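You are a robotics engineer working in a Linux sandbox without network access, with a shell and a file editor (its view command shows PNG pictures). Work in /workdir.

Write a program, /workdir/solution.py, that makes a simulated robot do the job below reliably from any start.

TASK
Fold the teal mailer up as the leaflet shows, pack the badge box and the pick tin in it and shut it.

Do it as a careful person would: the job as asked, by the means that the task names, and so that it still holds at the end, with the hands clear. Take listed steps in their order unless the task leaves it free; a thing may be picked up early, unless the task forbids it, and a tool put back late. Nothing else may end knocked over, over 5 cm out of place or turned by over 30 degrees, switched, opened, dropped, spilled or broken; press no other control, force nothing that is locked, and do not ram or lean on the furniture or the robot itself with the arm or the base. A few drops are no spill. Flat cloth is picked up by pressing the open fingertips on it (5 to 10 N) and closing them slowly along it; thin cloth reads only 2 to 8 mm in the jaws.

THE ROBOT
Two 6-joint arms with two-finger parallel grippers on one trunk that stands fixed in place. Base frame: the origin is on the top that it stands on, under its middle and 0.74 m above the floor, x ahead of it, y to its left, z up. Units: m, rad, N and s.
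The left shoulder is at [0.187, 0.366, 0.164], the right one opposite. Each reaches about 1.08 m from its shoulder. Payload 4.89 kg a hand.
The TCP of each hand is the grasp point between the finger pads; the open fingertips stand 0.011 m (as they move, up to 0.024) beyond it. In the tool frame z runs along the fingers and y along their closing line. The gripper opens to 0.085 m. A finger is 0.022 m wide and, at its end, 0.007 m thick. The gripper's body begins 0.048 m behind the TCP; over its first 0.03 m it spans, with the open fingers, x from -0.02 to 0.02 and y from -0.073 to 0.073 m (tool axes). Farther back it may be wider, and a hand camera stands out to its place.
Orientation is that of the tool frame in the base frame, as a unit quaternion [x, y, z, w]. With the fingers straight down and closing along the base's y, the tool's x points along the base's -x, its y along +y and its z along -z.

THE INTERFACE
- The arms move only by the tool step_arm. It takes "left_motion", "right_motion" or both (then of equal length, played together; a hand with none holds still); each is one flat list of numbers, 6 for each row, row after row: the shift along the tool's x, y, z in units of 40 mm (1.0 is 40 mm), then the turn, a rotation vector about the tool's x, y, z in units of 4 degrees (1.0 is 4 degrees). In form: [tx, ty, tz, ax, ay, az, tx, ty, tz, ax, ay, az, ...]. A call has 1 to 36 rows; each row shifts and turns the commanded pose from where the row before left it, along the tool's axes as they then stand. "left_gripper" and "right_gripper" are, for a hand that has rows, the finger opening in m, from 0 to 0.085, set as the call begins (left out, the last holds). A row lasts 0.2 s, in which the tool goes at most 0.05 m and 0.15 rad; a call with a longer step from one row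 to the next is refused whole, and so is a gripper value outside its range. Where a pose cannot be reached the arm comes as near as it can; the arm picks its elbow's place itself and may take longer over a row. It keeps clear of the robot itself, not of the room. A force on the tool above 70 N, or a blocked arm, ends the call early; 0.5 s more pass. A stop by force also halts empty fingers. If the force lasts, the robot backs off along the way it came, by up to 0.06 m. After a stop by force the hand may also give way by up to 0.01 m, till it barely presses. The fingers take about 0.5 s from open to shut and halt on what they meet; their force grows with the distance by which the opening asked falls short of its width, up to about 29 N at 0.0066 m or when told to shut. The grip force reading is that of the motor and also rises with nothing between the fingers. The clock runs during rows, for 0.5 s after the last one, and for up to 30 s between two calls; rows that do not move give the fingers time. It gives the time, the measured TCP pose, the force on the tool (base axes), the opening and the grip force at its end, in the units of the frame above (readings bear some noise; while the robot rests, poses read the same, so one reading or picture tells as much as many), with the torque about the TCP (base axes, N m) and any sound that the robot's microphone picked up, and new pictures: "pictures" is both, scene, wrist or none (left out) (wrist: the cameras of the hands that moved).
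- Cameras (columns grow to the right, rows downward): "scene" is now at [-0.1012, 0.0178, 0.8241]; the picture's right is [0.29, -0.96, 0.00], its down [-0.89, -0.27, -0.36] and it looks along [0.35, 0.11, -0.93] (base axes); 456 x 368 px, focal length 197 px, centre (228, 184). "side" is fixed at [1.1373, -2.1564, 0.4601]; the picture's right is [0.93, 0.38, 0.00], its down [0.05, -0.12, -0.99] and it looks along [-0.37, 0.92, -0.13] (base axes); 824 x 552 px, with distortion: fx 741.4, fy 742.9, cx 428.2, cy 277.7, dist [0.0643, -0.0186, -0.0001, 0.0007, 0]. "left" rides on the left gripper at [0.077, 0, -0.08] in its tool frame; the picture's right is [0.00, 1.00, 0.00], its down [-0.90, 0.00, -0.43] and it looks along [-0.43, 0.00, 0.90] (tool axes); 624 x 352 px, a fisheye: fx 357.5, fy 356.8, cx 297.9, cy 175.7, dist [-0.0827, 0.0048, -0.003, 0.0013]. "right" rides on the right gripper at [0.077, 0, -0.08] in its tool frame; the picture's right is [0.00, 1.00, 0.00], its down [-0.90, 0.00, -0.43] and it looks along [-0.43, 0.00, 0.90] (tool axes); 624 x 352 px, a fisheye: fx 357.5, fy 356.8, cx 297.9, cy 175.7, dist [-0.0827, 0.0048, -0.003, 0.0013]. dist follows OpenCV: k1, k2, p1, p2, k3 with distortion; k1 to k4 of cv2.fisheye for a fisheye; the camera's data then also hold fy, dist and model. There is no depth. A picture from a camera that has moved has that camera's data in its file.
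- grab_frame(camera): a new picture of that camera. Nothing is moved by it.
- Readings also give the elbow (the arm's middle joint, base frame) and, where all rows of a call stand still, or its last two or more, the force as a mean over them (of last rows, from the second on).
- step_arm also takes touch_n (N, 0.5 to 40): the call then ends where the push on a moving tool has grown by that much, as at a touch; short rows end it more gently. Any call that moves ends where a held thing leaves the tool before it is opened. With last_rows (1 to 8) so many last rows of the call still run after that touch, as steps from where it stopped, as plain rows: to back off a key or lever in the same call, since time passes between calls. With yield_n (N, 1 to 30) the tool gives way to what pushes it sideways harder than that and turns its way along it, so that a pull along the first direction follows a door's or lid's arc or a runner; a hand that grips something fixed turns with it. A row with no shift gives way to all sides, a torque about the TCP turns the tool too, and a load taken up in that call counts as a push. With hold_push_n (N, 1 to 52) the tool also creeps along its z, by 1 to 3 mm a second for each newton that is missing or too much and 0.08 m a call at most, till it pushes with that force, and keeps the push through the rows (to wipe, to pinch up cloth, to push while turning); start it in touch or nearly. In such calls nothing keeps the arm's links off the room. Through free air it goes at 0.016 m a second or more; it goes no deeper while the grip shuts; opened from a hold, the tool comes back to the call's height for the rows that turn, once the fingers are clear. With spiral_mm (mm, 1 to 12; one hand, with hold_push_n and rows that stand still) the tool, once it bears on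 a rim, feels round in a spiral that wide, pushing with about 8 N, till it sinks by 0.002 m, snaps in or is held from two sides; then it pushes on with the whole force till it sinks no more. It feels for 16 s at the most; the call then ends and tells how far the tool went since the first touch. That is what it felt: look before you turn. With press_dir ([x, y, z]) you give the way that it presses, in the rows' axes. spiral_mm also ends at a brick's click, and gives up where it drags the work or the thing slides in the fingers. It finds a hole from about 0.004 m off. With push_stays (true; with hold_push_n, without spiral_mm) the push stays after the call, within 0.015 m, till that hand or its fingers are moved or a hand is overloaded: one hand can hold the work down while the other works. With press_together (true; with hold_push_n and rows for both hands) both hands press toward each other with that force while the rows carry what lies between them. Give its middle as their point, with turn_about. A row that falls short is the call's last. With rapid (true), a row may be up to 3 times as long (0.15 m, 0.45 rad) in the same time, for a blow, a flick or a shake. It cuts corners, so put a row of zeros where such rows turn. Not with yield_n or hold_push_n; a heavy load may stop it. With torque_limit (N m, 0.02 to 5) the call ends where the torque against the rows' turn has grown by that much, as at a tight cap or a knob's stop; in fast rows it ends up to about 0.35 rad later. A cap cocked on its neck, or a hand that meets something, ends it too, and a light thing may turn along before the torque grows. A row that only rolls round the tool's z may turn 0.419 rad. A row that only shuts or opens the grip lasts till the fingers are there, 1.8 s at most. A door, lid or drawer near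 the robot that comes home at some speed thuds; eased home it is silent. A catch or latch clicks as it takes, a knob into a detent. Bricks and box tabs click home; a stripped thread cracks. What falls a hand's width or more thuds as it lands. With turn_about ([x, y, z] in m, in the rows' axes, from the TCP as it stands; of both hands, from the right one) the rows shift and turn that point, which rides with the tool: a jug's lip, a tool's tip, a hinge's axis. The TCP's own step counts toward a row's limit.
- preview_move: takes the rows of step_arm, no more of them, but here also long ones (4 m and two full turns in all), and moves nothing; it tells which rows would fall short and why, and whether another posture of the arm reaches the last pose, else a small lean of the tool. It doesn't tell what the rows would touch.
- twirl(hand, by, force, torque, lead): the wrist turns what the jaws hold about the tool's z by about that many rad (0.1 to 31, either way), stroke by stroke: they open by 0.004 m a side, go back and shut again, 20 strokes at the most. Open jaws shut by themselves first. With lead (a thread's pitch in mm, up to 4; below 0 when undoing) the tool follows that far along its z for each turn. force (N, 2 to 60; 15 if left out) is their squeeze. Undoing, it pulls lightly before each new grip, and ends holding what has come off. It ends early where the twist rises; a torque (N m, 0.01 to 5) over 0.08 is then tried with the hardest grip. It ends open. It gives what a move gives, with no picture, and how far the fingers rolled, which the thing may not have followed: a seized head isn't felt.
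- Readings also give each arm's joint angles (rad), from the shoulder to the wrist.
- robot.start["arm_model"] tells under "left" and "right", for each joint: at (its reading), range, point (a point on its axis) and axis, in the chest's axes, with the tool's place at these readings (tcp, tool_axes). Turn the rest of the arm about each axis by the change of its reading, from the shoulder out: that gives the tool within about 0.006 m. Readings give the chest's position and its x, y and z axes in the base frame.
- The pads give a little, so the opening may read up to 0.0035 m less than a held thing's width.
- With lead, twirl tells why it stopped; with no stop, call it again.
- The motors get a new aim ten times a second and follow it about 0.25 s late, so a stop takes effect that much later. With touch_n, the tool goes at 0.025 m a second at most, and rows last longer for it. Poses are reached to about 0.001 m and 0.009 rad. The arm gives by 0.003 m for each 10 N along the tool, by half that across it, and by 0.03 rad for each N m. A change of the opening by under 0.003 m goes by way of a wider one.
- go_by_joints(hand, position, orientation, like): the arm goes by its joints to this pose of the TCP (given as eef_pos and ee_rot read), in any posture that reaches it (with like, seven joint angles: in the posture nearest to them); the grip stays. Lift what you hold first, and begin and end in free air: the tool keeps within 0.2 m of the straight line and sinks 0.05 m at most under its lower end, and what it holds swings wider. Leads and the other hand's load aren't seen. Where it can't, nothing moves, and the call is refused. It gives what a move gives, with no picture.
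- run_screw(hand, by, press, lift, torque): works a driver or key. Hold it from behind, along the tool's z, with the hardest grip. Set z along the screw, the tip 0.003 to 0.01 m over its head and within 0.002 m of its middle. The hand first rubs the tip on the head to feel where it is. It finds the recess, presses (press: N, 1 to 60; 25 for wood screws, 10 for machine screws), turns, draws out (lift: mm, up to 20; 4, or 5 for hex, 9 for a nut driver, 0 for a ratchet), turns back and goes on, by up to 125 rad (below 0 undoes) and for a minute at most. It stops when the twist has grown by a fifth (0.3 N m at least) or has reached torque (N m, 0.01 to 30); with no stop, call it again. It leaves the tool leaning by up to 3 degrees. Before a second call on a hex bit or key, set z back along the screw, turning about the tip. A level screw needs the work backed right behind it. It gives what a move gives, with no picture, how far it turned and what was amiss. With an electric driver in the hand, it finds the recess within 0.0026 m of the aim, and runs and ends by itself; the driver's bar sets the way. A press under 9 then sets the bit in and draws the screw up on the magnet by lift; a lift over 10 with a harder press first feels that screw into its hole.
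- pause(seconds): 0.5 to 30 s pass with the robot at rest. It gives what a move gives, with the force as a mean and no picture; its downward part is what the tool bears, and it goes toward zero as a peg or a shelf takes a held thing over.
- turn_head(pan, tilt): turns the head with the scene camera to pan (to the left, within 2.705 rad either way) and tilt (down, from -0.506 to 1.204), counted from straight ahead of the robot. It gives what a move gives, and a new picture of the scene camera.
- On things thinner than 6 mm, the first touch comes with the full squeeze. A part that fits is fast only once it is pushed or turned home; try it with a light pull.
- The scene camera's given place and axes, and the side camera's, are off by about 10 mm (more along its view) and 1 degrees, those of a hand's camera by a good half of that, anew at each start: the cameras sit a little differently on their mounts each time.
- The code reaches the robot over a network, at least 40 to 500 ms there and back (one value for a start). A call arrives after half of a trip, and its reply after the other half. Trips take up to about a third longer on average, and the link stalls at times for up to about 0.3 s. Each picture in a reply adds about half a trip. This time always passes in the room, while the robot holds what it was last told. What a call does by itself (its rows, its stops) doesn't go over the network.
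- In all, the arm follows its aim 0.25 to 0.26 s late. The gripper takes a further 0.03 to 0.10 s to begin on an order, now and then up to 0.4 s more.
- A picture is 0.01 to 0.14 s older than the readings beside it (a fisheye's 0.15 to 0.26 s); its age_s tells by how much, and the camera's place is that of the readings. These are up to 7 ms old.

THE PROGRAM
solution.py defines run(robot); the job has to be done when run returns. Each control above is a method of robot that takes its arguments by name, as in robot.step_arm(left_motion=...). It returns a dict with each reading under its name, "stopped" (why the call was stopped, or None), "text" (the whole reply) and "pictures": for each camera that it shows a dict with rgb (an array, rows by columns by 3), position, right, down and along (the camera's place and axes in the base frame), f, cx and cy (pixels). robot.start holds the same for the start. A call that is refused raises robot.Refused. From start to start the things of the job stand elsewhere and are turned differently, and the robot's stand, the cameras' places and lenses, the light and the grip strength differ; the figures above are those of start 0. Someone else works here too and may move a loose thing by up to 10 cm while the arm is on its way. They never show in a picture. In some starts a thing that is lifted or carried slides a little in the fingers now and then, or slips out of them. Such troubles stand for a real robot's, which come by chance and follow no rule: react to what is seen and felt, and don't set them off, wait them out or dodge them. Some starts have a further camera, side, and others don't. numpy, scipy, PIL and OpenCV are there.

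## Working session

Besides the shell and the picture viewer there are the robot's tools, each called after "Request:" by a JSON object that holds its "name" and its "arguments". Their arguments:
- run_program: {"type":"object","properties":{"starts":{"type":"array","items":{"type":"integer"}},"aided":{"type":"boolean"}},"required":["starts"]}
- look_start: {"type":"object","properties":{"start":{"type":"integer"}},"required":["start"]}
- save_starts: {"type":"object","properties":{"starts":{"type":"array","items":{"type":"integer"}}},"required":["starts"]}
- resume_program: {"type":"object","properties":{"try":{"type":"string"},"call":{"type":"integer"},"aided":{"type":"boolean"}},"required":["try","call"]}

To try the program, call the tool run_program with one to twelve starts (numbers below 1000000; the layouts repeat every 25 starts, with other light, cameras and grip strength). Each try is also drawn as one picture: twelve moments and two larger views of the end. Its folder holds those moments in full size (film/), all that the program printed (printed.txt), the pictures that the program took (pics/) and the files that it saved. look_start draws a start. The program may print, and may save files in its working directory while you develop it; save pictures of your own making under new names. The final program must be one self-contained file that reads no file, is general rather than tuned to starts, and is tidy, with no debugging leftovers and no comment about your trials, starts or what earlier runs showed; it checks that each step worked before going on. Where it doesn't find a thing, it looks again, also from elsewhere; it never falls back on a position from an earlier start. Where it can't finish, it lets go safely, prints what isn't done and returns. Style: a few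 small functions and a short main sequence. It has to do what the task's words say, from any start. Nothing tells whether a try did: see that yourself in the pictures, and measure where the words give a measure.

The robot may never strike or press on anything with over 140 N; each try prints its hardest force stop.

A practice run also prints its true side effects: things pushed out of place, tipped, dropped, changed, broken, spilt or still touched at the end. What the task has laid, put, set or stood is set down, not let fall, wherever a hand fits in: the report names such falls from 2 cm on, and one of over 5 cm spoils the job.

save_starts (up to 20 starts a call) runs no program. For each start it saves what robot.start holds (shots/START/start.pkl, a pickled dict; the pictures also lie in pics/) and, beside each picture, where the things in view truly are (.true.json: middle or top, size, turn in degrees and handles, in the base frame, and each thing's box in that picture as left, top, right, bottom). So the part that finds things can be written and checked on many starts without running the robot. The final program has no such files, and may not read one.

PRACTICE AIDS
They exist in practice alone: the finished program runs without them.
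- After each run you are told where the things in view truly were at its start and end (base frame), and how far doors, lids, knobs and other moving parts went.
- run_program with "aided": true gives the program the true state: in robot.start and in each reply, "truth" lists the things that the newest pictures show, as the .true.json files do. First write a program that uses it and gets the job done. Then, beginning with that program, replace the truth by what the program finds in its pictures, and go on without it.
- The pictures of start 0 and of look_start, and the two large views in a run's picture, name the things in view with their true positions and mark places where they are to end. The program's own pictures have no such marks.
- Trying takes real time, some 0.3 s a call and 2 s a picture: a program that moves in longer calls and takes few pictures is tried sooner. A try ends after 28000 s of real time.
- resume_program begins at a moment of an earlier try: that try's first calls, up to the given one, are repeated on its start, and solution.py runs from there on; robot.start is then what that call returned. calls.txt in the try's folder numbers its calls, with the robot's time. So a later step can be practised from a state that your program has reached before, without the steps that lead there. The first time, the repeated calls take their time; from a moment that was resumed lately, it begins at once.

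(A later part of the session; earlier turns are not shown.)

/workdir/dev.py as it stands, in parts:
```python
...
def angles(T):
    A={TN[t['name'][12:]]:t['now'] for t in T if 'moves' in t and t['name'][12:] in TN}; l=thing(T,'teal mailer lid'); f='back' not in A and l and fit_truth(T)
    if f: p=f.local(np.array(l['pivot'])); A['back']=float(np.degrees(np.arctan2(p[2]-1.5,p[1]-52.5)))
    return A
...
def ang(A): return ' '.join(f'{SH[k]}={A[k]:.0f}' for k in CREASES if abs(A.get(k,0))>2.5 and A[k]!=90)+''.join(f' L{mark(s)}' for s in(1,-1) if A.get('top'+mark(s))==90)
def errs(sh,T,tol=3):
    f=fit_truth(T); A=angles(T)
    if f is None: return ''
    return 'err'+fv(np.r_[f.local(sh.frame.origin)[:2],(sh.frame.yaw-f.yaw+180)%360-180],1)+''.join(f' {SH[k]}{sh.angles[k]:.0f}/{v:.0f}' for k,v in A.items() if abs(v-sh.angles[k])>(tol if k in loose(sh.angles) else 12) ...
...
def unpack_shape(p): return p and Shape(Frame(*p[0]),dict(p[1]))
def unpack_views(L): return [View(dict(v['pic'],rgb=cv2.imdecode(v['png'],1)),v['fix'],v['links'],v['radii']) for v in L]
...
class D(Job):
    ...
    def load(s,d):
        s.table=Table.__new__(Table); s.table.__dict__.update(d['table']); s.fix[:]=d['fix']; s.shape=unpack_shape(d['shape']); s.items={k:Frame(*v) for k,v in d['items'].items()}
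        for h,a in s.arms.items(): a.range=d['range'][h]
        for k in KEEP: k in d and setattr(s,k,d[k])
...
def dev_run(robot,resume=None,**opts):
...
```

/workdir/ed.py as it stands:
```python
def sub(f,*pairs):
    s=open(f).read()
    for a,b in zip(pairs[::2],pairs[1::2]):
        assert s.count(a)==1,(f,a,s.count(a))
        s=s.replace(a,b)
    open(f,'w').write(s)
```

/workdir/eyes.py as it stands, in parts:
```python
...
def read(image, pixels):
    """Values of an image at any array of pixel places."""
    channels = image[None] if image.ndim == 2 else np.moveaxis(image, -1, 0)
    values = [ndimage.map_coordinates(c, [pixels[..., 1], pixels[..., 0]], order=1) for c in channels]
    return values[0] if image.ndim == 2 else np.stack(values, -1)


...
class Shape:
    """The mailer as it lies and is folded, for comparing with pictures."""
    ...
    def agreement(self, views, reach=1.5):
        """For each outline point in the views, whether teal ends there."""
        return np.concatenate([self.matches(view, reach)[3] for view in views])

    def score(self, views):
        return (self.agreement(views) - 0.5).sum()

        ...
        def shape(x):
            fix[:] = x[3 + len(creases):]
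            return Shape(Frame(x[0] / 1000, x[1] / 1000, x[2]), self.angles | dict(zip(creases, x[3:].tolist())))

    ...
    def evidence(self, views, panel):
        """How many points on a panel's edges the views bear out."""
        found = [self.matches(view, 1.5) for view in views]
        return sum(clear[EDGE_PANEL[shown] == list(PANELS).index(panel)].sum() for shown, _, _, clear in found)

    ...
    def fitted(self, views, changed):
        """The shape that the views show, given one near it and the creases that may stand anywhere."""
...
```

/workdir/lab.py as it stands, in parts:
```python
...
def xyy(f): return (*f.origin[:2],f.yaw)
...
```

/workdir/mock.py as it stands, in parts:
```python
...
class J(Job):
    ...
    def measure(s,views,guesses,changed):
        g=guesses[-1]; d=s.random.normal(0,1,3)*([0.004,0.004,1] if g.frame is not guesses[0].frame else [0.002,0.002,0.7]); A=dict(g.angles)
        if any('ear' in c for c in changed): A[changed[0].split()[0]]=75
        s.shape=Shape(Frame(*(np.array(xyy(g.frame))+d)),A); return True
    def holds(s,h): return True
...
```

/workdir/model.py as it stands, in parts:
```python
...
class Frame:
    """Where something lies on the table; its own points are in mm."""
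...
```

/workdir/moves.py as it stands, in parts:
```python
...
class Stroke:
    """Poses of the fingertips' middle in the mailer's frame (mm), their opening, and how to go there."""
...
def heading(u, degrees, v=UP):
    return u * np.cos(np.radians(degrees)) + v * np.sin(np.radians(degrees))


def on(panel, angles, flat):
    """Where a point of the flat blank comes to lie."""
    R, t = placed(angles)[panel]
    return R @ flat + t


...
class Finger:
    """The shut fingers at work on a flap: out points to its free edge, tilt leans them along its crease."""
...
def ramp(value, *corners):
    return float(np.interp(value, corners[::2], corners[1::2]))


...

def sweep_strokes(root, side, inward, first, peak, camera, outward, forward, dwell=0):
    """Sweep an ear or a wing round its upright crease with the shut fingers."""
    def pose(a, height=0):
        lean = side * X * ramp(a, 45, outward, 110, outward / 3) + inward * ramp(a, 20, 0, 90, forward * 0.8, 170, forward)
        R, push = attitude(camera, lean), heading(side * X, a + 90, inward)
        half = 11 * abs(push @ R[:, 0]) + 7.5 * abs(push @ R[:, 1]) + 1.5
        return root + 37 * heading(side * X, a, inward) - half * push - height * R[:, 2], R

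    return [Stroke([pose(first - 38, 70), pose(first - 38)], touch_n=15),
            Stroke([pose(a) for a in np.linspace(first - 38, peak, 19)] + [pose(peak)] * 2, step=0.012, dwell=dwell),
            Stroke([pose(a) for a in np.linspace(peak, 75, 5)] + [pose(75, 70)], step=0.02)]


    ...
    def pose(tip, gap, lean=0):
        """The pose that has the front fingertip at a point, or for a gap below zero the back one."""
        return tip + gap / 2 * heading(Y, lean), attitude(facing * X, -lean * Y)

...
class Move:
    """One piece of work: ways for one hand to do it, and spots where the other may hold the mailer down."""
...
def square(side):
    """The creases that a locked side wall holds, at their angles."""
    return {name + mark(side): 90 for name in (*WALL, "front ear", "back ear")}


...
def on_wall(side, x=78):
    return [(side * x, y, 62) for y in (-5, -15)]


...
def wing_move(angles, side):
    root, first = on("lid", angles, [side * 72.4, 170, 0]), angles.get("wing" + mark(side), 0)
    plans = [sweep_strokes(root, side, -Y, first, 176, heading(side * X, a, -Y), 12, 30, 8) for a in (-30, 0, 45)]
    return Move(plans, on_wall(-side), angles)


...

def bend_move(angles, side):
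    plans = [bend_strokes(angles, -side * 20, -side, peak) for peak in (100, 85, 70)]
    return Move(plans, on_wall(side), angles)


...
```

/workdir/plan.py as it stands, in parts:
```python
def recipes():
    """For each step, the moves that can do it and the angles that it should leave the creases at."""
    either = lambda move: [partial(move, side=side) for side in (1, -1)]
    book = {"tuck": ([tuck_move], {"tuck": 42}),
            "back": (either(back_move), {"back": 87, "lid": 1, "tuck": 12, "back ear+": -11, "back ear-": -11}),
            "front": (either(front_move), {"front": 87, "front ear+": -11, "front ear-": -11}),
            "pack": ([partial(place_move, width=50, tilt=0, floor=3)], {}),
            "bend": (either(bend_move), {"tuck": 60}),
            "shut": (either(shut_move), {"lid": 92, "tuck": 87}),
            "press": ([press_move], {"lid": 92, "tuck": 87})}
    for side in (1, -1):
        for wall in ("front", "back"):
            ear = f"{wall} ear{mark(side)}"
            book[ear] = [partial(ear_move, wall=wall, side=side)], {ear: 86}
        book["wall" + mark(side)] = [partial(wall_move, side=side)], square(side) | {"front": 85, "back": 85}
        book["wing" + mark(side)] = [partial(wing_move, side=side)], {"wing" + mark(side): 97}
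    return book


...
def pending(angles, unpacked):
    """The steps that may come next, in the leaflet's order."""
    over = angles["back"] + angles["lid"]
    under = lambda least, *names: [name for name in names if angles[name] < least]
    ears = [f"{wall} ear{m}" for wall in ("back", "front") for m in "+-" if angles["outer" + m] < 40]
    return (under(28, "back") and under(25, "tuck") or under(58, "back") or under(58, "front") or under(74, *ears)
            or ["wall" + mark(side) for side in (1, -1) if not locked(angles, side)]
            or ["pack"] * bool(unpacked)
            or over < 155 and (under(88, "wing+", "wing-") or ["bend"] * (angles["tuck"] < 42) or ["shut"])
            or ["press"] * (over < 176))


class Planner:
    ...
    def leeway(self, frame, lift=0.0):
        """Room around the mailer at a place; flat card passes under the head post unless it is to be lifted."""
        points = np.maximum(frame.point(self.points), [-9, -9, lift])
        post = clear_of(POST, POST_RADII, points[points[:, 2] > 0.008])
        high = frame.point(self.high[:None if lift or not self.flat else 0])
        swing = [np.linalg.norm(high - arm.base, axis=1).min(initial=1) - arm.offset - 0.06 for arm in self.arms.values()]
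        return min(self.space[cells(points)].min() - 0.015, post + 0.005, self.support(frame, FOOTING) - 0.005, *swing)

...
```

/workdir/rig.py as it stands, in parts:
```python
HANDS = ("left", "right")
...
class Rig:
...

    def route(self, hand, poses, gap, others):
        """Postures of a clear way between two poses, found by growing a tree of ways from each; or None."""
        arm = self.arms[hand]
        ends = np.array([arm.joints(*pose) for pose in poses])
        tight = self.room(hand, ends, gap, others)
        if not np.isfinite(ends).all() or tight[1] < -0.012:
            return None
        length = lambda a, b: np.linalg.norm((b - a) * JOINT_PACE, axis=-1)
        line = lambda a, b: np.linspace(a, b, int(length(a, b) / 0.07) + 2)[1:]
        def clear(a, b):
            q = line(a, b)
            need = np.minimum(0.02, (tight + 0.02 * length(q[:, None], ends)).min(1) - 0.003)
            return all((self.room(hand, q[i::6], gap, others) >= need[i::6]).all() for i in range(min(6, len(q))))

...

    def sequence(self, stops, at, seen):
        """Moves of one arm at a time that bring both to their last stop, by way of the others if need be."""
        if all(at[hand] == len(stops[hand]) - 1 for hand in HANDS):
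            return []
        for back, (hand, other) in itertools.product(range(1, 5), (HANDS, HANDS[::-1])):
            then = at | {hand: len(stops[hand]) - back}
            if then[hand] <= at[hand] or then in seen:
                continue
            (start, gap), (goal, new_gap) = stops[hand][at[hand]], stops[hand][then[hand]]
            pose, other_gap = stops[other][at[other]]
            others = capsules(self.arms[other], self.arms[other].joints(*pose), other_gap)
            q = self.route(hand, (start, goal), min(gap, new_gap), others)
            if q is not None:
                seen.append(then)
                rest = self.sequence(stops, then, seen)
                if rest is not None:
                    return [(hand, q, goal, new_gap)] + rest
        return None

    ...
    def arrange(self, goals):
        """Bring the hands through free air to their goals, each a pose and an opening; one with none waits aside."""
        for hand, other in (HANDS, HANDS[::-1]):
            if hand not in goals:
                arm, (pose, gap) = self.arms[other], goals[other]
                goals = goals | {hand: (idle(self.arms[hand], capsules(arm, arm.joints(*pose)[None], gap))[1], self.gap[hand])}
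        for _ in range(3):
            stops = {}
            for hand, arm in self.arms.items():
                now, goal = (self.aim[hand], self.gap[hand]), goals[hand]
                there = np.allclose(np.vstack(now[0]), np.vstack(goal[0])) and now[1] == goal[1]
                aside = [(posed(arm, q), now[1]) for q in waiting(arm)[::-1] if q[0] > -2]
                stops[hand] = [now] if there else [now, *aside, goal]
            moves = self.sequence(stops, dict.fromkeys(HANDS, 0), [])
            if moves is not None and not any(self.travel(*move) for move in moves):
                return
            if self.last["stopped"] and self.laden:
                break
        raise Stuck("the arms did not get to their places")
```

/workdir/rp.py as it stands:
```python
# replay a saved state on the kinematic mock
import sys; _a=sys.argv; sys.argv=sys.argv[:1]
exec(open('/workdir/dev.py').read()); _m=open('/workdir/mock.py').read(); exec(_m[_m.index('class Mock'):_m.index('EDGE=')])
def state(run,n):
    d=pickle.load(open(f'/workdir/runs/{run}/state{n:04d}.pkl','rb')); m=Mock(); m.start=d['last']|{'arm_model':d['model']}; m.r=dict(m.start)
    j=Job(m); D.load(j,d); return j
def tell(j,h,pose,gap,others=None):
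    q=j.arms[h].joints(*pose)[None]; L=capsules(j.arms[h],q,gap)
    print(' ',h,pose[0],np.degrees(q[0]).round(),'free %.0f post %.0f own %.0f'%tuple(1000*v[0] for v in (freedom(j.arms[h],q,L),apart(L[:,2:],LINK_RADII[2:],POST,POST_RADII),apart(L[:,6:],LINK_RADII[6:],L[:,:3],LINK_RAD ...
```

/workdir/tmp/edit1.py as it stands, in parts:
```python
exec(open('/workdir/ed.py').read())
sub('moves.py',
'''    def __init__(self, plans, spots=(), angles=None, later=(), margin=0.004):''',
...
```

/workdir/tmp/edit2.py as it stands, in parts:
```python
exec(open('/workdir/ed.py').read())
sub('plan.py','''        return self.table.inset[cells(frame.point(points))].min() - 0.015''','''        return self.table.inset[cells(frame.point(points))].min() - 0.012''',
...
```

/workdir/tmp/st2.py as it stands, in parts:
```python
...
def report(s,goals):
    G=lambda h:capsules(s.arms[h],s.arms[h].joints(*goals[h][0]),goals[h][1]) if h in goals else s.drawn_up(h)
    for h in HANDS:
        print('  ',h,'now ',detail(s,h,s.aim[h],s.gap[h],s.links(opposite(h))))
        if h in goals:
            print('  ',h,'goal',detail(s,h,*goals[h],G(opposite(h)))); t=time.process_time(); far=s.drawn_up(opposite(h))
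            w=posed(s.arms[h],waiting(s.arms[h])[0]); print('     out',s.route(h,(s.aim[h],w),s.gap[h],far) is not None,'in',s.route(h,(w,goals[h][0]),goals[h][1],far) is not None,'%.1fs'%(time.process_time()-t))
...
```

```bash
cd /workdir && export OMP_NUM_THREADS=1 OPENBLAS_NUM_THREADS=1 && grep -E '^(10|11|18|8|23) ' tmp/mA.txt | cut -c1-700; cat tmp/st2.py
```

```text
10 OK slides 8 robot 1094 cpu 84 | (0.193 -0.048 66) l44 SLIDE(0.189 -0.124 3), l23 tuck, r28 SLIDE(0.200 -0.102 -59), l45 back, r15 front, r28 SLIDE(0.176 -0.146 -10), l25 eB+, l18 eF+, l31 SLIDE(0.055 -0.164 -11), r14 eF-, l29 SLIDE(0.202 -0.006 132), l85 SLIDE(0.184 0.014 127), r19 eB-, r16 wall-, l69 SLIDE(0.205 -0.003 77), l25 wall+, badge:l pack, l88 SLIDE(0.189 -0.032 77)<13s>, pick :r(0.210 0.310 88) pack, pick :r pack, l57 wing+, r32 wing-, r28 bend, r31 shut,
11 OK slides 5 robot 788 cpu 171 | (0.058 -0.150 -83) r24 SLIDE(0.183 -0.088 -136)<38s>, r32 tuck, l14 back, l9 front, l38 eB-, l33 eF-, l38 @perform [STUCK the arms did not get to their places] SLIDE(0.216 -0.021 -116)<109s>, r20 eF+, r35 SLIDE(0.241 -0.000 -54), r16 eB+, r86 SLIDE(0.295 -0.037 -101), l16 wall-, l76 SLIDE(0.332 0.029 -82), r25 wall+, badge:r pack, pick :r pack, r48 wing+, l71 wing-, l38 bend, l31 shut,
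18 OK slides 4 robot 829 cpu 233 | (0.111 -0.192 -118) l22 SLIDE(0.193 -0.095 -152)<27s>, r24 tuck, l26 back, l37 front, l14 eB-, l31 eF-, l31 @perform [STUCK the arms did not get to their places] SLIDE(0.240 -0.058 -136)<157s>, r19 eF+, l55 SLIDE(0.360 0.137 -107)<28s>, r38 eB+, r16 wall+, r94 SLIDE(0.380 0.091 -127), l29 wall-, badge:r pack, pick :r(0.300 -0.440 49) pack, pick :l pack, r51 wing+, l48 wing-, l23 bend, l31 shut,
8 OK slides 2 robot 750 cpu 64 | (0.282 0.072 101) r61 [route 5s] SLIDE(0.334 0.043 65)<39s>, l22 tuck, r10 back, r41 front, l38 eB+, l20 eF+, r42 eF-, l116 SLIDE(0.375 0.064 92)<16s>, r24 eB-, l16 wall+, r40 wall-, badge:l pack, pick :r pack, l69 wing+, r75 wing-, r49 bend, r31 shut,
23 OK slides 4 robot 879 cpu 89 | (0.240 0.068 68) l34 SLIDE(0.238 0.077 53)<26s>, l44 SLIDE(0.241 0.048 59)<26s>, l29 tuck, l8 back, r41 front, l3 eB+, l20 eF+, r42 eF-, l83 SLIDE(0.234 0.069 114), r14 eB-, r16 wall-, l95 SLIDE(0.250 0.056 83)<12s>, l24 wall+, badge:l pack, pick :r(0.040 0.220 29) pack, pick :r pack, l30 wing+, r47 wing-, r49 bend, r31 shut,
exec(open('/workdir/rp.py').read())
def detail(s,h,pose,gap,others):
    A=s.arms[h]; q=A.joints(*pose)[None]; L=capsules(A,q,gap); lim=np.degrees(np.minimum(q-A.range[:,0],A.range[:,1]-q))[0]
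    th=[min(999,1000*clear_of(L[0,i:i+1],LINK_RADII[i:i+1]+0.005,s.things)) for i in range(2,13)]
    return f'{fv(pose[0],2)} q{fv(np.degrees(q[0]))} lim{lim.argmin()}:{lim.min():.0f} post %.0f own %.0f other %.0f thing{np.argmin(th)+2}:{min(th):.0f}'%tuple(1000*v[0] for v in (apart(L[:,2:],LINK_RADII[2:],POST,POST_RADII),apart(L[:,6:],BERTHS[6:],L[:,:3],BERTHS[:3]),berth(L,others)))
def report(s,goals):
    G=lambda h:capsules(s.arms[h],s.arms[h].joints(*goals[h][0]),goals[h][1]) if h in goals else s.drawn_up(h)
    for h in HANDS:
        print('  ',h,'now ',detail(s,h,s.aim[h],s.gap[h],s.links(opposite(h))))
        if h in goals:
            print('  ',h,'goal',detail(s,h,*goals[h],G(opposite(h)))); t=time.process_time(); far=s.drawn_up(opposite(h))
            w=posed(s.arms[h],waiting(s.arms[h])[0]); print('     out',s.route(h,(s.aim[h],w),s.gap[h],far) is not None,'in',s.route(h,(w,goals[h][0]),goals[h][1],far) is not None,'%.1fs'%(time.process_time()-t))
CASES=[]
class Halt(Exception): pass
for run,n in(('080_start4',169),('080_start4',257),('080_start20',176),('080_start11',233)):
    j=state(run,n)
    def grab(goals): CASES.append((f'{run}:{n}',j,goals)); raise Halt
    j.arrange=grab
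    try: j.advance()
    except Halt: del j.arrange
_m=open('/workdir/mock.py').read(); exec('class J(Job): pass')
for n in (3,5,11,18,20,24): CASES.append((f'mock{n}',*pickle.load(open(f'tmp/stuck{n}.pkl','rb'))))
pickle.dump([(t,{k:v for k,v in s.__dict__.items() if k not in('robot','shape','table')},g) for t,s,g in CASES],open('tmp/cases.pkl','wb'))
for t,s,g in CASES: print(t); report(s,g)
```

```bash
cd /workdir && export OMP_NUM_THREADS=1 OPENBLAS_NUM_THREADS=1 && cat > tmp/edit3.py <<'EOF'
exec(open('/workdir/ed.py').read())
sub('moves.py','''def sweep_strokes(root, side, inward, first, peak, camera, outward, forward, dwell=0):
    """Sweep an ear or a wing round its upright crease with the shut fingers."""''',
'''def sweep_strokes(root, side, inward, first, peak, camera, outward, forward, widest=37, **how):
    """Sweep an ear or a wing round its upright crease with the shut fingers.

    Starting on a wider radius keeps the fingers from dragging the panel that bears the crease along.
    """''',
'''        return root + 37 * heading(side * X, a, inward) - half * push - height * R[:, 2], R''',
'''        return root + ramp(a, 20, widest, 90, 37) * heading(side * X, a, inward) - half * push - height * R[:, 2], R''',
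'''+ [pose(peak)] * 2, step=0.012, dwell=dwell),''','''+ [pose(peak)] * 2, step=0.012, **how),''',
'''    plans = [sweep_strokes(root, side, -Y, first, 176, heading(side * X, a, -Y), 12, 30, 8) for a in (-30, 0, 45)]
''','''    cameras = [heading(side * X, a, -Y) for a in (-30, 0, 45)]
    plans = [sweep_strokes(root, side, -Y, first, 176, camera, 12, 30, 49, dwell=8, touch_n=7) for camera in cameras]
''')
EOF
python tmp/edit3.py; cat > tmp/st3.py <<'EOF'
src=open('/workdir/tmp/st2.py').read(); exec(src[:src.index('CASES=[]')]); exec('class J(Job): pass')
for n in (11,18):
    s,g=pickle.load(open(f'tmp/stuck{n}.pkl','rb')); print(n,ff(s.shape.frame),[fv(np.degrees(a.range[0])) for a in s.arms.values()]); report(s,g)
EOF
python tmp/st3.py
```

```text
11 (0.176 -0.086 -138) ['(-170 170)', '(-170 170)']
   left now  (0.20 0.16 0.32) q(9 -48 126 82 64 -81) lim2:38 post 184 own 125 other 142 thing2:999
   left goal (0.15 -0.02 0.14) q(61 -0 123 123 90 103) lim2:41 post 50 own 193 other 169 thing11:58
     out True in True 0.0s
   right now  (0.16 -0.05 0.39) q(52 -17 98 79 87 56) lim2:66 post 82 own 251 other 142 thing2:999
   right goal (0.31 -0.71 0.52) q(-70 -12 75 63 90 0) lim2:73 post 240 own 255 other 169 thing2:89
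     out False in True 1.3s
18 (0.191 -0.091 -156) ['(-170 170)', '(-170 170)']
   left now  (0.29 0.13 0.32) q(11 -29 118 86 64 -97) lim2:46 post 187 own 186 other 142 thing2:999
   left goal (0.14 -0.04 0.14) q(64 3 120 123 90 88) lim2:44 post 32 own 203 other 146 thing11:58
     out True in True 0.0s
   right now  (0.18 -0.06 0.39) q(48 -17 98 80 86 69) lim2:66 post 106 own 251 other 142 thing2:999
   right goal (0.31 -0.71 0.52) q(-70 -12 75 63 90 0) lim2:73 post 240 own 255 other 146 thing2:99
     out False in True 1.3s
```

```bash
cd /workdir && export OMP_NUM_THREADS=1 OPENBLAS_NUM_THREADS=1 && cat > tmp/edit4.py <<'EOF'
exec(open('/workdir/ed.py').read())
sub('rig.py','def route(self, hand, poses, gap, others):','def route(self, hand, poses, gap, others, margin=0.02):',
'need = np.minimum(0.02, (tight','need = np.minimum(margin, (tight',
'def sequence(self, stops, at, seen):','def sequence(self, stops, at, seen, margin):',
'q = self.route(hand, (start, goal), min(gap, new_gap), others)','q = self.route(hand, (start, goal), min(gap, new_gap), others, margin)',
'rest = self.sequence(stops, then, seen)','rest = self.sequence(stops, then, seen, margin)',
'''        for _ in range(3):
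            stops = {}''','''        for margin in (0.02, 0.008, 0.002):
            stops = {}''',
'dict.fromkeys(HANDS, 0), [])','dict.fromkeys(HANDS, 0), [], margin)')
sub('plan.py','- arm.offset - 0.06 for arm','- arm.offset - 0.075 for arm')
EOF
python tmp/edit4.py;  (timeout 280 python mock.py 1 11 3 9 > tmp/mA.txt 2>&1 &) ; timeout 280 python mock.py 1 18 24 5 > tmp/mB.txt 2>&1; sleep 8; cat tmp/mA.txt tmp/mB.txt | cut -c1-520
```

```text
11 OK slides 3 robot 814 cpu 91 | (0.058 -0.150 -83) r24 SLIDE(0.199 -0.078 -137)<36s>, r23 tuck, l21 back, l31 front, l25 eB-, r6 eF+, l38 eF-, l22 [route 26s] SLIDE(0.284 -0.140 99)<38s>, l8 eB+, l16 wall+, r35 wall-, badge:r pack, pick :r pack, l51 wing+, l115 SLIDE(0.313 -0.139 106), r24 wing-, r36 bend, r31 shut,
3 OK slides 5 robot 902 cpu 58 | (0.221 0.157 71) r41 SLIDE(0.213 0.106 63), l28 tuck, l23 back, r28 front, l5 eF+, r8 eF-, l59 SLIDE(0.197 0.097 118), r24 eB-, l53 SLIDE(0.194 0.005 50), l28 eB+, l16 wall+, l50 SLIDE(0.188 0.072 98)<14s>, r11 wall-, badge:l pack, [route 7s] pick :r(0.200 0.250 126) pack, pick :r pack, r33 wing-, l42 SLIDE(0.187 0.060 104), l26 wing+, r23 bend, r26 shut,
18 OK slides 4 robot 840 cpu 58 | (0.111 -0.192 -118) l22 SLIDE(0.198 -0.078 -146)<22s>, r40 tuck, l26 back, l37 front, l14 eB-, l41 eF-, l26 SLIDE(0.228 -0.045 -132), r14 eF+, l40 SLIDE(0.332 0.074 -91), r27 eB+, r15 wall+, r104 SLIDE(0.342 0.072 -127), l19 wall-, badge:r pack, pick :r(0.350 -0.620 3) pack, pick :r pack, r58 wing+, l33 wing-, l25 bend, l31 shut,
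24 OK slides 4 robot 874 cpu 45 | (0.194 0.071 125) l49 SLIDE(0.176 0.103 173)<12s>, r26 tuck, r22 back, l15 front, r23 eB-, r16 eF-, l31 SLIDE(0.193 -0.007 128), l17 eF+, l93 SLIDE(0.211 0.000 56), l20 eB+, l16 wall+, l76 SLIDE(0.223 0.011 99), r21 wall-, badge:l pack, pick :r pack, l47 wing+, r58 wing-, r49 bend, r31 shut,
5 OK slides 3 robot 797 cpu 54 | (0.269 0.132 125) r23 SLIDE(0.242 0.065 57)<27s>, l24 tuck, l19 back, r41 front, l25 eB+, l18 eF+, r29 eF-, l74 SLIDE(0.241 0.098 110), r20 eB-, r16 wall-, l97 SLIDE(0.256 0.080 79), l32 wall+, badge:l pack, pick :r pack, l9 wing+, r46 wing-, r49 bend, r31 shut,
```

```bash
cd /workdir && export OMP_NUM_THREADS=1 OPENBLAS_NUM_THREADS=1 && cat > tmp/edit5.py <<'EOF'
exec(open('/workdir/ed.py').read())
sub('moves.py','''def bend_move(angles, side):''','''def reopen_move(angles, side):
    """Push a lid that has sprung back half way upright again, by the edge of its tuck."""
    def strokes(finger):
        at = lambda lid, away=0: finger.at(on("tuck", angles | {"lid": lid}, [0, 266, 0]) - 14 * UP + away)
        return [Stroke([at(angles["lid"], 60 * UP - 18 * Y), at(angles["lid"], -18 * Y)], touch_n=8),
                Stroke([at(a) for a in np.linspace(angles["lid"], -12, 12)], step=0.012, touch_n=8, dwell=5),
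                Stroke([at(15, -10 * Y), at(15, 60 * UP - 10 * Y)], step=0.015)]

    return Move([strokes(Finger(-Y, camera)) for camera in (-side * X, -Y)], on_wall(side, 86), angles, [{"lid": -12}])


def bend_move(angles, side):''')
sub('plan.py','''            "press": ([press_move]''','''            "reopen": (either(reopen_move), {"lid": 16}),
            "press": ([press_move]''',
'''            or over < 155 and (under(88, "wing+", "wing-") or ["bend"] * (angles["tuck"] < 42) or ["shut"])
''','''            or over < 155 and (["reopen"] * (angles["lid"] > 20) or under(88, "wing+", "wing-")
                               or ["bend"] * (angles["tuck"] < 42) or ["shut"])
''')
sub('mock.py',"""        s.shape=Shape(Frame(*(np.array(xyy(g.frame))+d)),A); return True""","""        if A['lid']==16: A['lid']=3
        if A['lid']==92 and 'shut' not in s.done: A|={'lid':36,'tuck':68}
        s.shape=Shape(Frame(*(np.array(xyy(g.frame))+d)),A); return True""")
EOF
python tmp/edit5.py;  (timeout 280 python mock.py 1 4 > tmp/mA.txt 2>&1 &) ; timeout 280 python mock.py 1 2 > tmp/mB.txt 2>&1; sleep 2; cat tmp/mA.txt tmp/mB.txt | cut -c1-520; tail -22 runs/076_start4/log.txt | cut -c1-150; cat tmp/e3.py; ls runs/076_start4 | tail -5
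```

```text
4 OK slides 1 robot 777 cpu 25 | (0.301 0.001 112) r4 tuck, r29 back, r28 front, r24 eB-, l46 eF+, r27 eF-, l116 SLIDE(0.357 -0.001 78)<13s>, l25 eB+, l16 wall+, r19 wall-, badge:l pack, pick :l pack, l75 wing+, r75 wing-, r49 bend, r31 shut, r41 reopen, r30 shut,
2 OK slides 1 robot 799 cpu 29 | (0.337 0.056 78) l20 tuck, r2 back, r41 front, l5 eF+, r8 eF-, l116 SLIDE(0.349 0.125 60)<17s>, l38 eB+, r30 eB-, l16 wall+, r29 wall-, badge:l pack, pick :r pack, l75 wing+, r55 wing-, r23 bend, r2 shut, r39 reopen, r3 shut,
-> 78% (222) err(-0.2 0.8 0.3) w+101/97 lid-2/1
  fit 1.1s true F=85 tuck=53 eF+=89 w+=97 o+=90 t+=93 i+=86 eF-=89 eB-=89 w-=98 o-=90 t-=93 i-=86
  now (0.346 -0.002 81) F=85 B=91 tuck=53 w+=97 w-=98 L+ L- t=1026 cpu=3
=== call 553
r23
  plan 0 ('(86 -5 64)', '(1.0 0.0 -0.2)', '(0.21 -0.00)')
  563 - l (85 -5 68) g0 F(0 0 -0)  
  564 - l (85 -5 60) g0 F(1 13 39)  
  565 0 r (-1 31 152) g50 F(-0 -0 2) lid=9 tuck=99 
  566 1 r (-0 -30 79) g35 F(-1 -1 2) lid=69 tuck=106 
    stopped: stopped in row 4 (right hand): the held thing left the tool; the commanded pose is now the measured one
  568 2 r (0 -34 88) g34 F(2 -0 1) tuck=98 
  569 3 r (1 -53 77) g64 F(1 1 0) lid=79 tuck=96 
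  571 4 r (0 -54 58) g64 F(-1 -1 4) lid=93 tuck=86 M(-0 -2 -1 0)
  572 5 r (-0 -47 136) g64 F(-1 -0 -0)  M(-0 -2 -1 0)
-> 92% (42 0) err(-1.0 0.8 0.3) lid122/93
  fit 0.7s true F=85 lid=93 eF+=89 w+=97 o+=90 t+=93 i+=86 eF-=89 w-=98 o-=90 t-=93 i-=86
-> 92% (84 0) err(-1.4 0.7 0.2) lid122/93 tuck53/86
  fit 1.2s true F=85 B=90 lid=93 tuck=86 eF+=89 eB+=89 w+=97 o+=90 t+=93 i+=86 eF-=89 w-=98 o-=90 t-=93 i-=86
-> 91% (126 0) err(-1.0 0.8 0.4) lid122/93 tuck68/86
  fit 2.1s true F=85 B=90 lid=93 tuck=86 eF+=89 eB+=89 w+=97 o+=90 t+=93 i+=86 eF-=89 eB-=89 w-=98 o-=90 t-=93 i-=86
  now (0.348 -0.003 80) F=85 B=90 lid=93 tuck=86 w+=97 w-=98 L+ L- t=1091 cpu=5
exec(open('tmp/ev.py').read())
def clean(sh,T):
    A=dict(sh.angles)
    for k in A:
        if k not in unsure(A) and k in loose(A): A[k]={'lid':1,'front':85*(A[k]>50)}.get(k,-11 if 'ear' in k and A[k.split()[0]]>50 else 0)
    return Shape(sh.frame,A)
for d in looks():
    V=d['V']; T=d['T']; G=[clean(unpack_shape(g),T) for g in d['guesses']]; ch=[c for c in d['changed'] if G[-1].angles[c]>20 and not(c in('front','back') and len(d['changed'])==2)]; t=time.process_time()
    r=max((g.fitted(V,ch) for g in G),key=lambda s:s.score(V))
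    print(d['tag'],ch,'true %.0f fit %.0f %.0f%%'%(T.score(V),r.score(V),100*r.agreement(V).mean()),errs(r,d['truth'],2.5),'%.1fs'%(time.process_time()-t))
v0553_43look.pkl
v0560_44hover.pkl
v0578_45look.pkl
v0583_46look.pkl
v0588_47look.pkl
```

```bash
cd /workdir && export OMP_NUM_THREADS=1 OPENBLAS_NUM_THREADS=1 && cat > tmp/e5.py <<'EOF'
exec(open('/workdir/dev.py').read())
for f in ('v0578_45look','v0583_46look','v0588_47look'):
    d=pickle.load(open(f'/workdir/runs/076_start4/{f}.pkl','rb')); V=unpack_views(d['views']); G=[unpack_shape(g) for g in d['guesses']]
    G=[Shape(g.frame,g.angles|square(1)|square(-1)) for g in G]
    r=max((g.fitted(V,['lid','tuck']) for g in G),key=lambda s:s.score(V))
    print(f,ang(r.angles),errs(r,d['truth']),'%.0f%%'%(100*r.agreement(V).mean()),r.evidence(V,'lid'))
    print('   ',[(a,round(Shape(r.frame,r.angles|{'lid':a}).score(V))) for a in range(60,97,4)])
EOF
python tmp/e5.py
```

```text
v0578_45look F=85 B=90 lid=91 tuck=83 w+=97 w-=98 L+ L- err(-1.1 0.1 0.3) 77% 42.0
    [(60, 46), (64, 43), (68, 56), (72, 53), (76, 49), (80, 55), (84, 49), (88, 70), (92, 72), (96, 72)]
v0583_46look F=85 B=90 lid=91 tuck=88 w+=97 w-=98 L+ L- err(-2.1 -0.2 0.3) 89% 42.0
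    [(60, 50), (64, 50), (68, 53), (72, 50), (76, 68), (80, 76), (84, 85), (88, 91), (92, 91), (96, 91)]
v0588_47look F=85 B=89 lid=94 tuck=79 w+=97 w-=98 L+ L- err(-0.8 0.7 0.3) tuck79/86 93% 42.0
    [(60, 56), (64, 56), (68, 56), (72, 55), (76, 59), (80, 79), (84, 93), (88, 99), (92, 103), (96, 112)]
```

```bash
cd /workdir && cat > solution.py <<'EOF'
import os
os.environ.update(OMP_NUM_THREADS='1',OPENBLAS_NUM_THREADS='1')
exec(open('/workdir/dev.py').read())
def run(robot): dev_run(robot)
EOF
df -h /workdir | tail -1; du -sh runs; free -g | head -2
```

```text
/dev/vda        252G  2.2G   79G   3% /
647M	runs
               total        used        free      shared  buff/cache   available
Mem:               3           0           3           0           0           3
```

Request:
{"name": "run_program", "arguments": {"starts": [103,205,309,410,511,617,718,819,920,1024,1106,1213], "aided": true}}

```text
start 103: the program ran to its end; ended at 3675 s after 1455 calls; force stops 0; side effects: none; picture: runs/082_start103/film.png
truly, at the start (base frame, m): teal mailer middle [0.221, 0.157, 0.002], turned 71.0 degrees; badge box middle [0.151, -0.234, 0.009], turned -153.0 degrees; teal mailer inside top [0.217, 0.158, 0.003], turned 71.0 degrees; pick tin middle [0.21, 0.399, 0.008], turned -170.0 degrees; teal mailer left front ear middle [0.264, 0.034, 0.002], turned to -0.0 degrees (shut 90.0, open 0.0); teal mailer front wall middle [0.298, 0.131, 0.002], turned to 0.0 degrees (shut 90.0, open 0.0); teal mailer right front ear middle [0.331, 0.228, 0.002], turned to -0.0 degrees (shut 90.0, open 0.0); teal mailer left outer wall middle [0.184, 0.05, 0.002], turned to -0.0 degrees (shut 90.0, open 0.0); teal mailer left wall top middle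 [0.174, 0.019, 0.002], turned to 0.0 degrees (shut 90.0, open 0.0); teal mailer left inner wall middle [0.163, -0.011, 0.002], turned to 0.0 degrees (shut 90.0, open 0.0); teal mailer right outer wall middle [0.258, 0.264, 0.002], turned to -0.0 degrees (shut 90.0, open 0.0); teal mailer left back ear middle [0.111, 0.086, 0.002], turned to 0.0 degrees (shut 90.0, open 0.0); teal mailer right wall top middle [0.269, 0.295, 0.002], turned to 0.0 degrees (shut 90.0, open 0.0); teal mailer back wall middle [0.143, 0.184, 0.002], turned to -0.0 degrees (shut 90.0, open 0.0)
truly, at the end (base frame, m): teal mailer middle [0.294, 0.098, 0.002], turned 84.0 degrees; badge box middle [0.3, 0.098, 0.012], turned -96.0 degrees; teal mailer inside top [0.29, 0.098, 0.003], turned 84.0 degrees; pick tin middle [0.21, 0.399, 0.008], turned -170.0 degrees; teal mailer tuck flap middle [0.233, 0.104, 0.188], turned to 10.1 degrees (shut 90.0, open 0.0); teal mailer left lid wing middle [0.224, 0.011, 0.112], turned to 0.5 degrees (shut 90.0, open 0.0); teal mailer right lid wing middle [0.243, 0.197, 0.112], turned to -0.5 degrees (shut 90.0, open 0.0); teal mailer left wall top middle [0.285, 0.018, 0.06], turned to 91.3 degrees (shut 90.0, open 0.0); teal mailer right wall top middle [0.302, 0.178, 0.06], turned to 93.6 degrees (shut 90.0, open 0.0); teal mailer left front ear middle [0.317, 0.015, 0.031], turned to 89.4 degrees (shut 90.0, open 0.0); teal mailer right front ear middle [0.333, 0.174, 0.031], turned to 89.4 degrees (shut 90.0, open 0.0); teal mailer lid middle [0.234, 0.104, 0.111], turned to -0.2 degrees (shut 90.0, open 0.0); teal mailer left outer wall middle [0.285, 0.015, 0.031], turned to 89.5 degrees (shut 90.0, open 0.0); teal mailer right outer wall middle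 [0.302, 0.181, 0.031], turned to 89.5 degrees (shut 90.0, open 0.0); teal mailer left inner wall middle [0.286, 0.022, 0.031], turned to 88.0 degrees (shut 90.0, open 0.0); teal mailer right inner wall middle [0.302, 0.174, 0.031], turned to 85.7 degrees (shut 90.0, open 0.0)
truly, parts that move: teal mailer left front ear turns from 90 (shut) to 0 (open) degrees: -0 at the start, -29.2 to 159.2 on the way, 89.4 at the end; teal mailer front wall turns from 90 (shut) to 0 (open) degrees: 0 at the start, -0.2 to 149.1 on the way, 85.7 at the end; teal mailer right front ear turns from 90 (shut) to 0 (open) degrees: -0 at the start, -29.2 to 159.2 on the way, 89.4 at the end; teal mailer left outer wall turns from 90 (shut) to 0 (open) degrees: -0 at the start, -0.2 to 90.4 on the way, 89.5 at the end; teal mailer left wall top turns from 90 (shut) to 0 (open) degrees: 0 at the start, -1.6 to 96.2 on the way, 91.3 at the end; teal mailer left inner wall turns from 90 (shut) to 0 (open) degrees: 0 at the start, 0 to 110.9 on the way, 88 at the end; teal mailer right outer wall turns from 90 (shut) to 0 (open) degrees: -0 at the start, -0.2 to 91 on the way, 89.5 at the end; teal mailer left back ear turns from 90 (shut) to 0 (open) degrees: 0 at the start, -27.8 to 171.6 on the way, 89.4 at the end
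0.3 1.4 0.1) (0.287 0.096 83)
288 eF+ l33 -> 96% (9) err(-0.7 1.7 0.1) eF+80/84 eF+=80
309 eF- r59 -> 96% (7) err(-0.2 2.0 0.1) eF-=81
329 wall+ l16 -> 95% (32 15 0) err(-0.3 1.8 -0.2) t+85/72 eF+81/90 i+67/106 F=82 B=81 eF+=81 eB+=89 o+=90 t+=85 i+=67
379 wall+ l16 -> 92% (6 16 34) err(-0.0 1.3 -0.1) i+52/65 t+54/46 F=81 B=81 eF+=81 eB+=91 o+=54 t+=54 i+=52
411 wall+ l16 -> 92% (7 16 34) err(0.4 1.3 -0.1) i+52/66 t+55/46 eF-80/83 F=82 B=81 eF+=81 eB+=92 o+=54 t+=55 i+=52
455 wall+ l16 -> 95% (97 2) err(-0.3 1.7 0.0) eF-80/83 F=84 B=86 L+
499 wall- r32 -> 97% (104 0) err(-0.1 1.5 0.0) F=85 B=86 L-
547 pack badge l (0.151 -0.234 27) to box -> 88% () err(-0.1 1.4 -0.3) packed 1 badge(1 -8 12 0 0) pick (290 114 8 -74 0)
580 pack pick  r (0.214 0.394 10) to (0.090 0.230 153) [the pick tin is not where the hand can pick it up] -> 88% () err(-0.3 1.5 -0.3) packed 1 badge(1 -8 12 0 0) pick (291 114 8 -74 0)
677 pack pick  r (0.209 0.397 9) to (0.280 0.290 88) [the pick tin is not where the hand can pick it up] -> 87% () err(-0.1 1.9 -0.3) packed 1 badge(1 -8 12 0 0) pick (291 113 8 -74 0)
772 pack pick  r (0.209 0.397 9) to (0.290 0.310 105) [the pick tin is not where the hand can pick it up] -> 87% () err(-0.2 1.4 -0.3) packed 1 badge(1 -8 12 0 0) pick (291 114 8 -74 0)
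870 pack pick  r (0.209 0.397 9) to (0.090 0.210 149) [the pick tin is not where the hand can pick it up] -> 87% () err(-0.3 1.6 -0.2) packed 1 badge(1 -8 12 0 0) pick (291 113 8 -74 0)
965 pack pick  r (0.209 0.398 9) to (0.260 0.300 50) [the pick tin is not where the hand can pick it up] -> 88% () err(-0.4 1.3 -0.4) packed 1 badge(1 -8 12 0 0) pick (291 115 8 -74 0)
1063 pack pick  r (0.209 0.398 9) to (0.290 0.280 102) [the pick tin is not where the hand can pick it up] -> 87% () err(-0.2 1.6 -0.2) packed 1 badge(1 -8 12 0 0) pick (291 113 8 -74 0)
1161 pack pick  r (0.209 0.398 9) to (0.280 0.290 13) [the pick tin is not where the hand can pick it up] -> 87% () err(-0.4 1.4 -0.3) packed 1 badge(1 -8 12 0 0) pick (291 114 8 -74 0)
1259 pack pick  r (0.209 0.398 9) to (0.070 0.230 156) [the pick tin is not where the hand can pick it up] -> 87% () err(-0.2 1.5 -0.2) packed 1 badge(1 -8 12 0 0) pick (291 113 8 -74 0)
1356 pack pick  r (0.209 0.397 9) to (0.290 0.310 86) [the pick tin is not where the hand can pick it up] -> 87% () err(-0.3 1.5 -0.2) packed 1 badge(1 -8 12 0 0) pick (291 113 8 -74 0)
Not done: pack and what follows.
[the step 'pack' does not succeed]
real 4793 sim 3675 calls 1455

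start 205: the program ran to its end; ended at 496 s after 178 calls; force stops 0; side effects: none; picture: runs/082_start205/film.png
truly, at the start (base frame, m): teal mailer middle [0.269, 0.132, 0.002], turned 125.0 degrees; badge box middle [0.173, -0.259, 0.009], turned 168.0 degrees; teal mailer inside top [0.266, 0.129, 0.003], turned 125.0 degrees; pick tin middle [0.264, 0.398, 0.008], turned -71.0 degrees; teal mailer left inner wall middle [0.371, -0.015, 0.002], turned to 0.0 degrees (shut 90.0, open 0.0); teal mailer left front ear middle [0.394, 0.093, 0.002], turned to -0.0 degrees (shut 90.0, open 0.0); teal mailer left wall top middle [0.353, 0.012, 0.002], turned to 0.0 degrees (shut 90.0, open 0.0); teal mailer left outer wall middle [0.334, 0.039, 0.002], turned to -0.0 degrees (shut 90.0, open 0.0); teal mailer front wall middle [0.336, 0.178, 0.002], turned to 0.0 degrees (shut 90.0, open 0.0); teal mailer left back ear middle [0.262, 0.001, 0.002], turned to 0.0 degrees (shut 90.0, open 0.0); teal mailer back wall middle [0.202, 0.085, 0.002], turned to -0.0 degrees (shut 90.0, open 0.0)
truly, at the end (base frame, m): teal mailer middle [0.282, 0.099, 0.003], turned 141.0 degrees; badge box middle [0.173, -0.259, 0.009], turned 168.0 degrees; teal mailer inside top [0.279, 0.096, 0.005], turned 141.0 degrees; pick tin middle [0.264, 0.398, 0.008], turned -71.0 degrees; teal mailer tuck flap middle [0.187, -0.013, 0.131], turned to 1.3 degrees (shut 90.0, open 0.0); teal mailer left lid wing middle [0.271, -0.06, 0.058], turned to -11.4 degrees (shut 90.0, open 0.0); teal mailer front wall middle [0.334, 0.162, 0.005], turned to 3.7 degrees (shut 90.0, open 0.0); teal mailer left inner wall middle [0.42, -0.014, 0.002], turned to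 1.2 degrees (shut 90.0, open 0.0); teal mailer left back ear middle [0.31, -0.029, 0.008], turned to 0.3 degrees (shut 90.0, open 0.0); teal mailer left wall top middle [0.395, 0.006, 0.002], turned to 1.1 degrees (shut 90.0, open 0.0); teal mailer left front ear middle [0.413, 0.096, 0.007], turned to 0.0 degrees (shut 90.0, open 0.0); teal mailer left outer wall middle [0.369, 0.027, 0.003], turned to -3.8 degrees (shut 90.0, open 0.0); teal mailer lid middle [0.202, 0.002, 0.057], turned to 68.7 degrees (shut 90.0, open 0.0); teal mailer right front ear middle [0.253, 0.226, 0.003], turned to 1.0 degrees (shut 90.0, open 0.0); teal mailer back wall middle [0.23, 0.035, 0.006], turned to 5.2 degrees (shut 90.0, open 0.0); teal mailer right outer wall middle [0.195, 0.17, 0.002], turned to 1.1 degrees (shut 90.0, open 0.0)
truly, parts that move: teal mailer left inner wall turns from 90 (shut) to 0 (open) degrees: 0 at the start, 0 to 2.9 on the way, 1.2 at the end; teal mailer left front ear turns from 90 (shut) to 0 (open) degrees: -0 at the start, -0 to -0 on the way, 0 at the end; teal mailer left wall top turns from 90 (shut) to 0 (open) degrees: 0 at the start, -2.7 to 1.1 on the way, 1.1 at the end; teal mailer left outer wall turns from 90 (shut) to 0 (open) degrees: -0 at the start, -18.2 to -0 on the way, -3.8 at the end; teal mailer front wall turns from 90 (shut) to 0 (open) degrees: 0 at the start, 0 to 10.4 on the way, 3.7 at the end; teal mailer left back ear turns from 90 (shut) to 0 (open) degrees: 0 at the start, 0 to 0.3 on the way, 0.3 at the end; teal mailer back wall turns from 90 (shut) to 0 (open) degrees: -0 at the start, -5 to 21 on the way, 5.2 at the end; teal mailer right front ear turns from 90 (shut) to 0 (open) degrees: -0 at the start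, -0 to 1.1 on the way, 1 at the end
survey 10 (0.272 0.134 125) err(0.6 -3.7 0.6) leaflet (-0.217 0.140 87) badge(0.190 -0.262 168) pick (0.278 0.385 112) pan (-170 170) (-170 170) | cal 8 err(-0.5 0.2 -0.0) (97 98 97 97 94 97 97 96)
54 slide r23 -> 97% () err(-0.4 -0.0 0.2) (0.279 0.112 142)
72 tuck r33 -> 97% (60) err(-0.5 0.3 0.1) tuck=45
102 B r18 -> 70% (2) err(-1.3 0.4 -0.3) tuck45/5 o-0/-3 F0/4 w-0/-11 w+0/-9 B=9 tuck=45
131 B r15 MOVED? err(-8.4 -4.6 5.0) tuck45/2 o-0/-6 lid0/56 w-0/-11 w+0/-8 F0/4 B9/5 [the mailer has been moved] -> 75% (2) err(-0.5 0.7 0.1) F0/4 o-0/-4 tuck45/1 w+0/-8 B=10 tuck=45
146 ? r44 NOFIT 66% () err(-0.7 0.1 -0.1) o-0/-4 F0/4 tuck45/1 w-0/-11 w+0/-8 NOFIT 68% () err(-0.7 0.2 -0.1) tuck45/1 w+0/-8 lid0/69 F0/4 B10/5 o-0/-4 NOFIT 69% () err(-0.7 0.2 -0.1) w-0/-11 tuck45/1 F0/4 o-0/-4 lid0/69 B10/5
Not done: back and what follows.
[the mailer could not be measured]
real 716 sim 496 calls 178

start 309: the program ran to its end; ended at 2632 s after 1049 calls; force stops 0; side effects: none; picture: runs/082_start309/film.png
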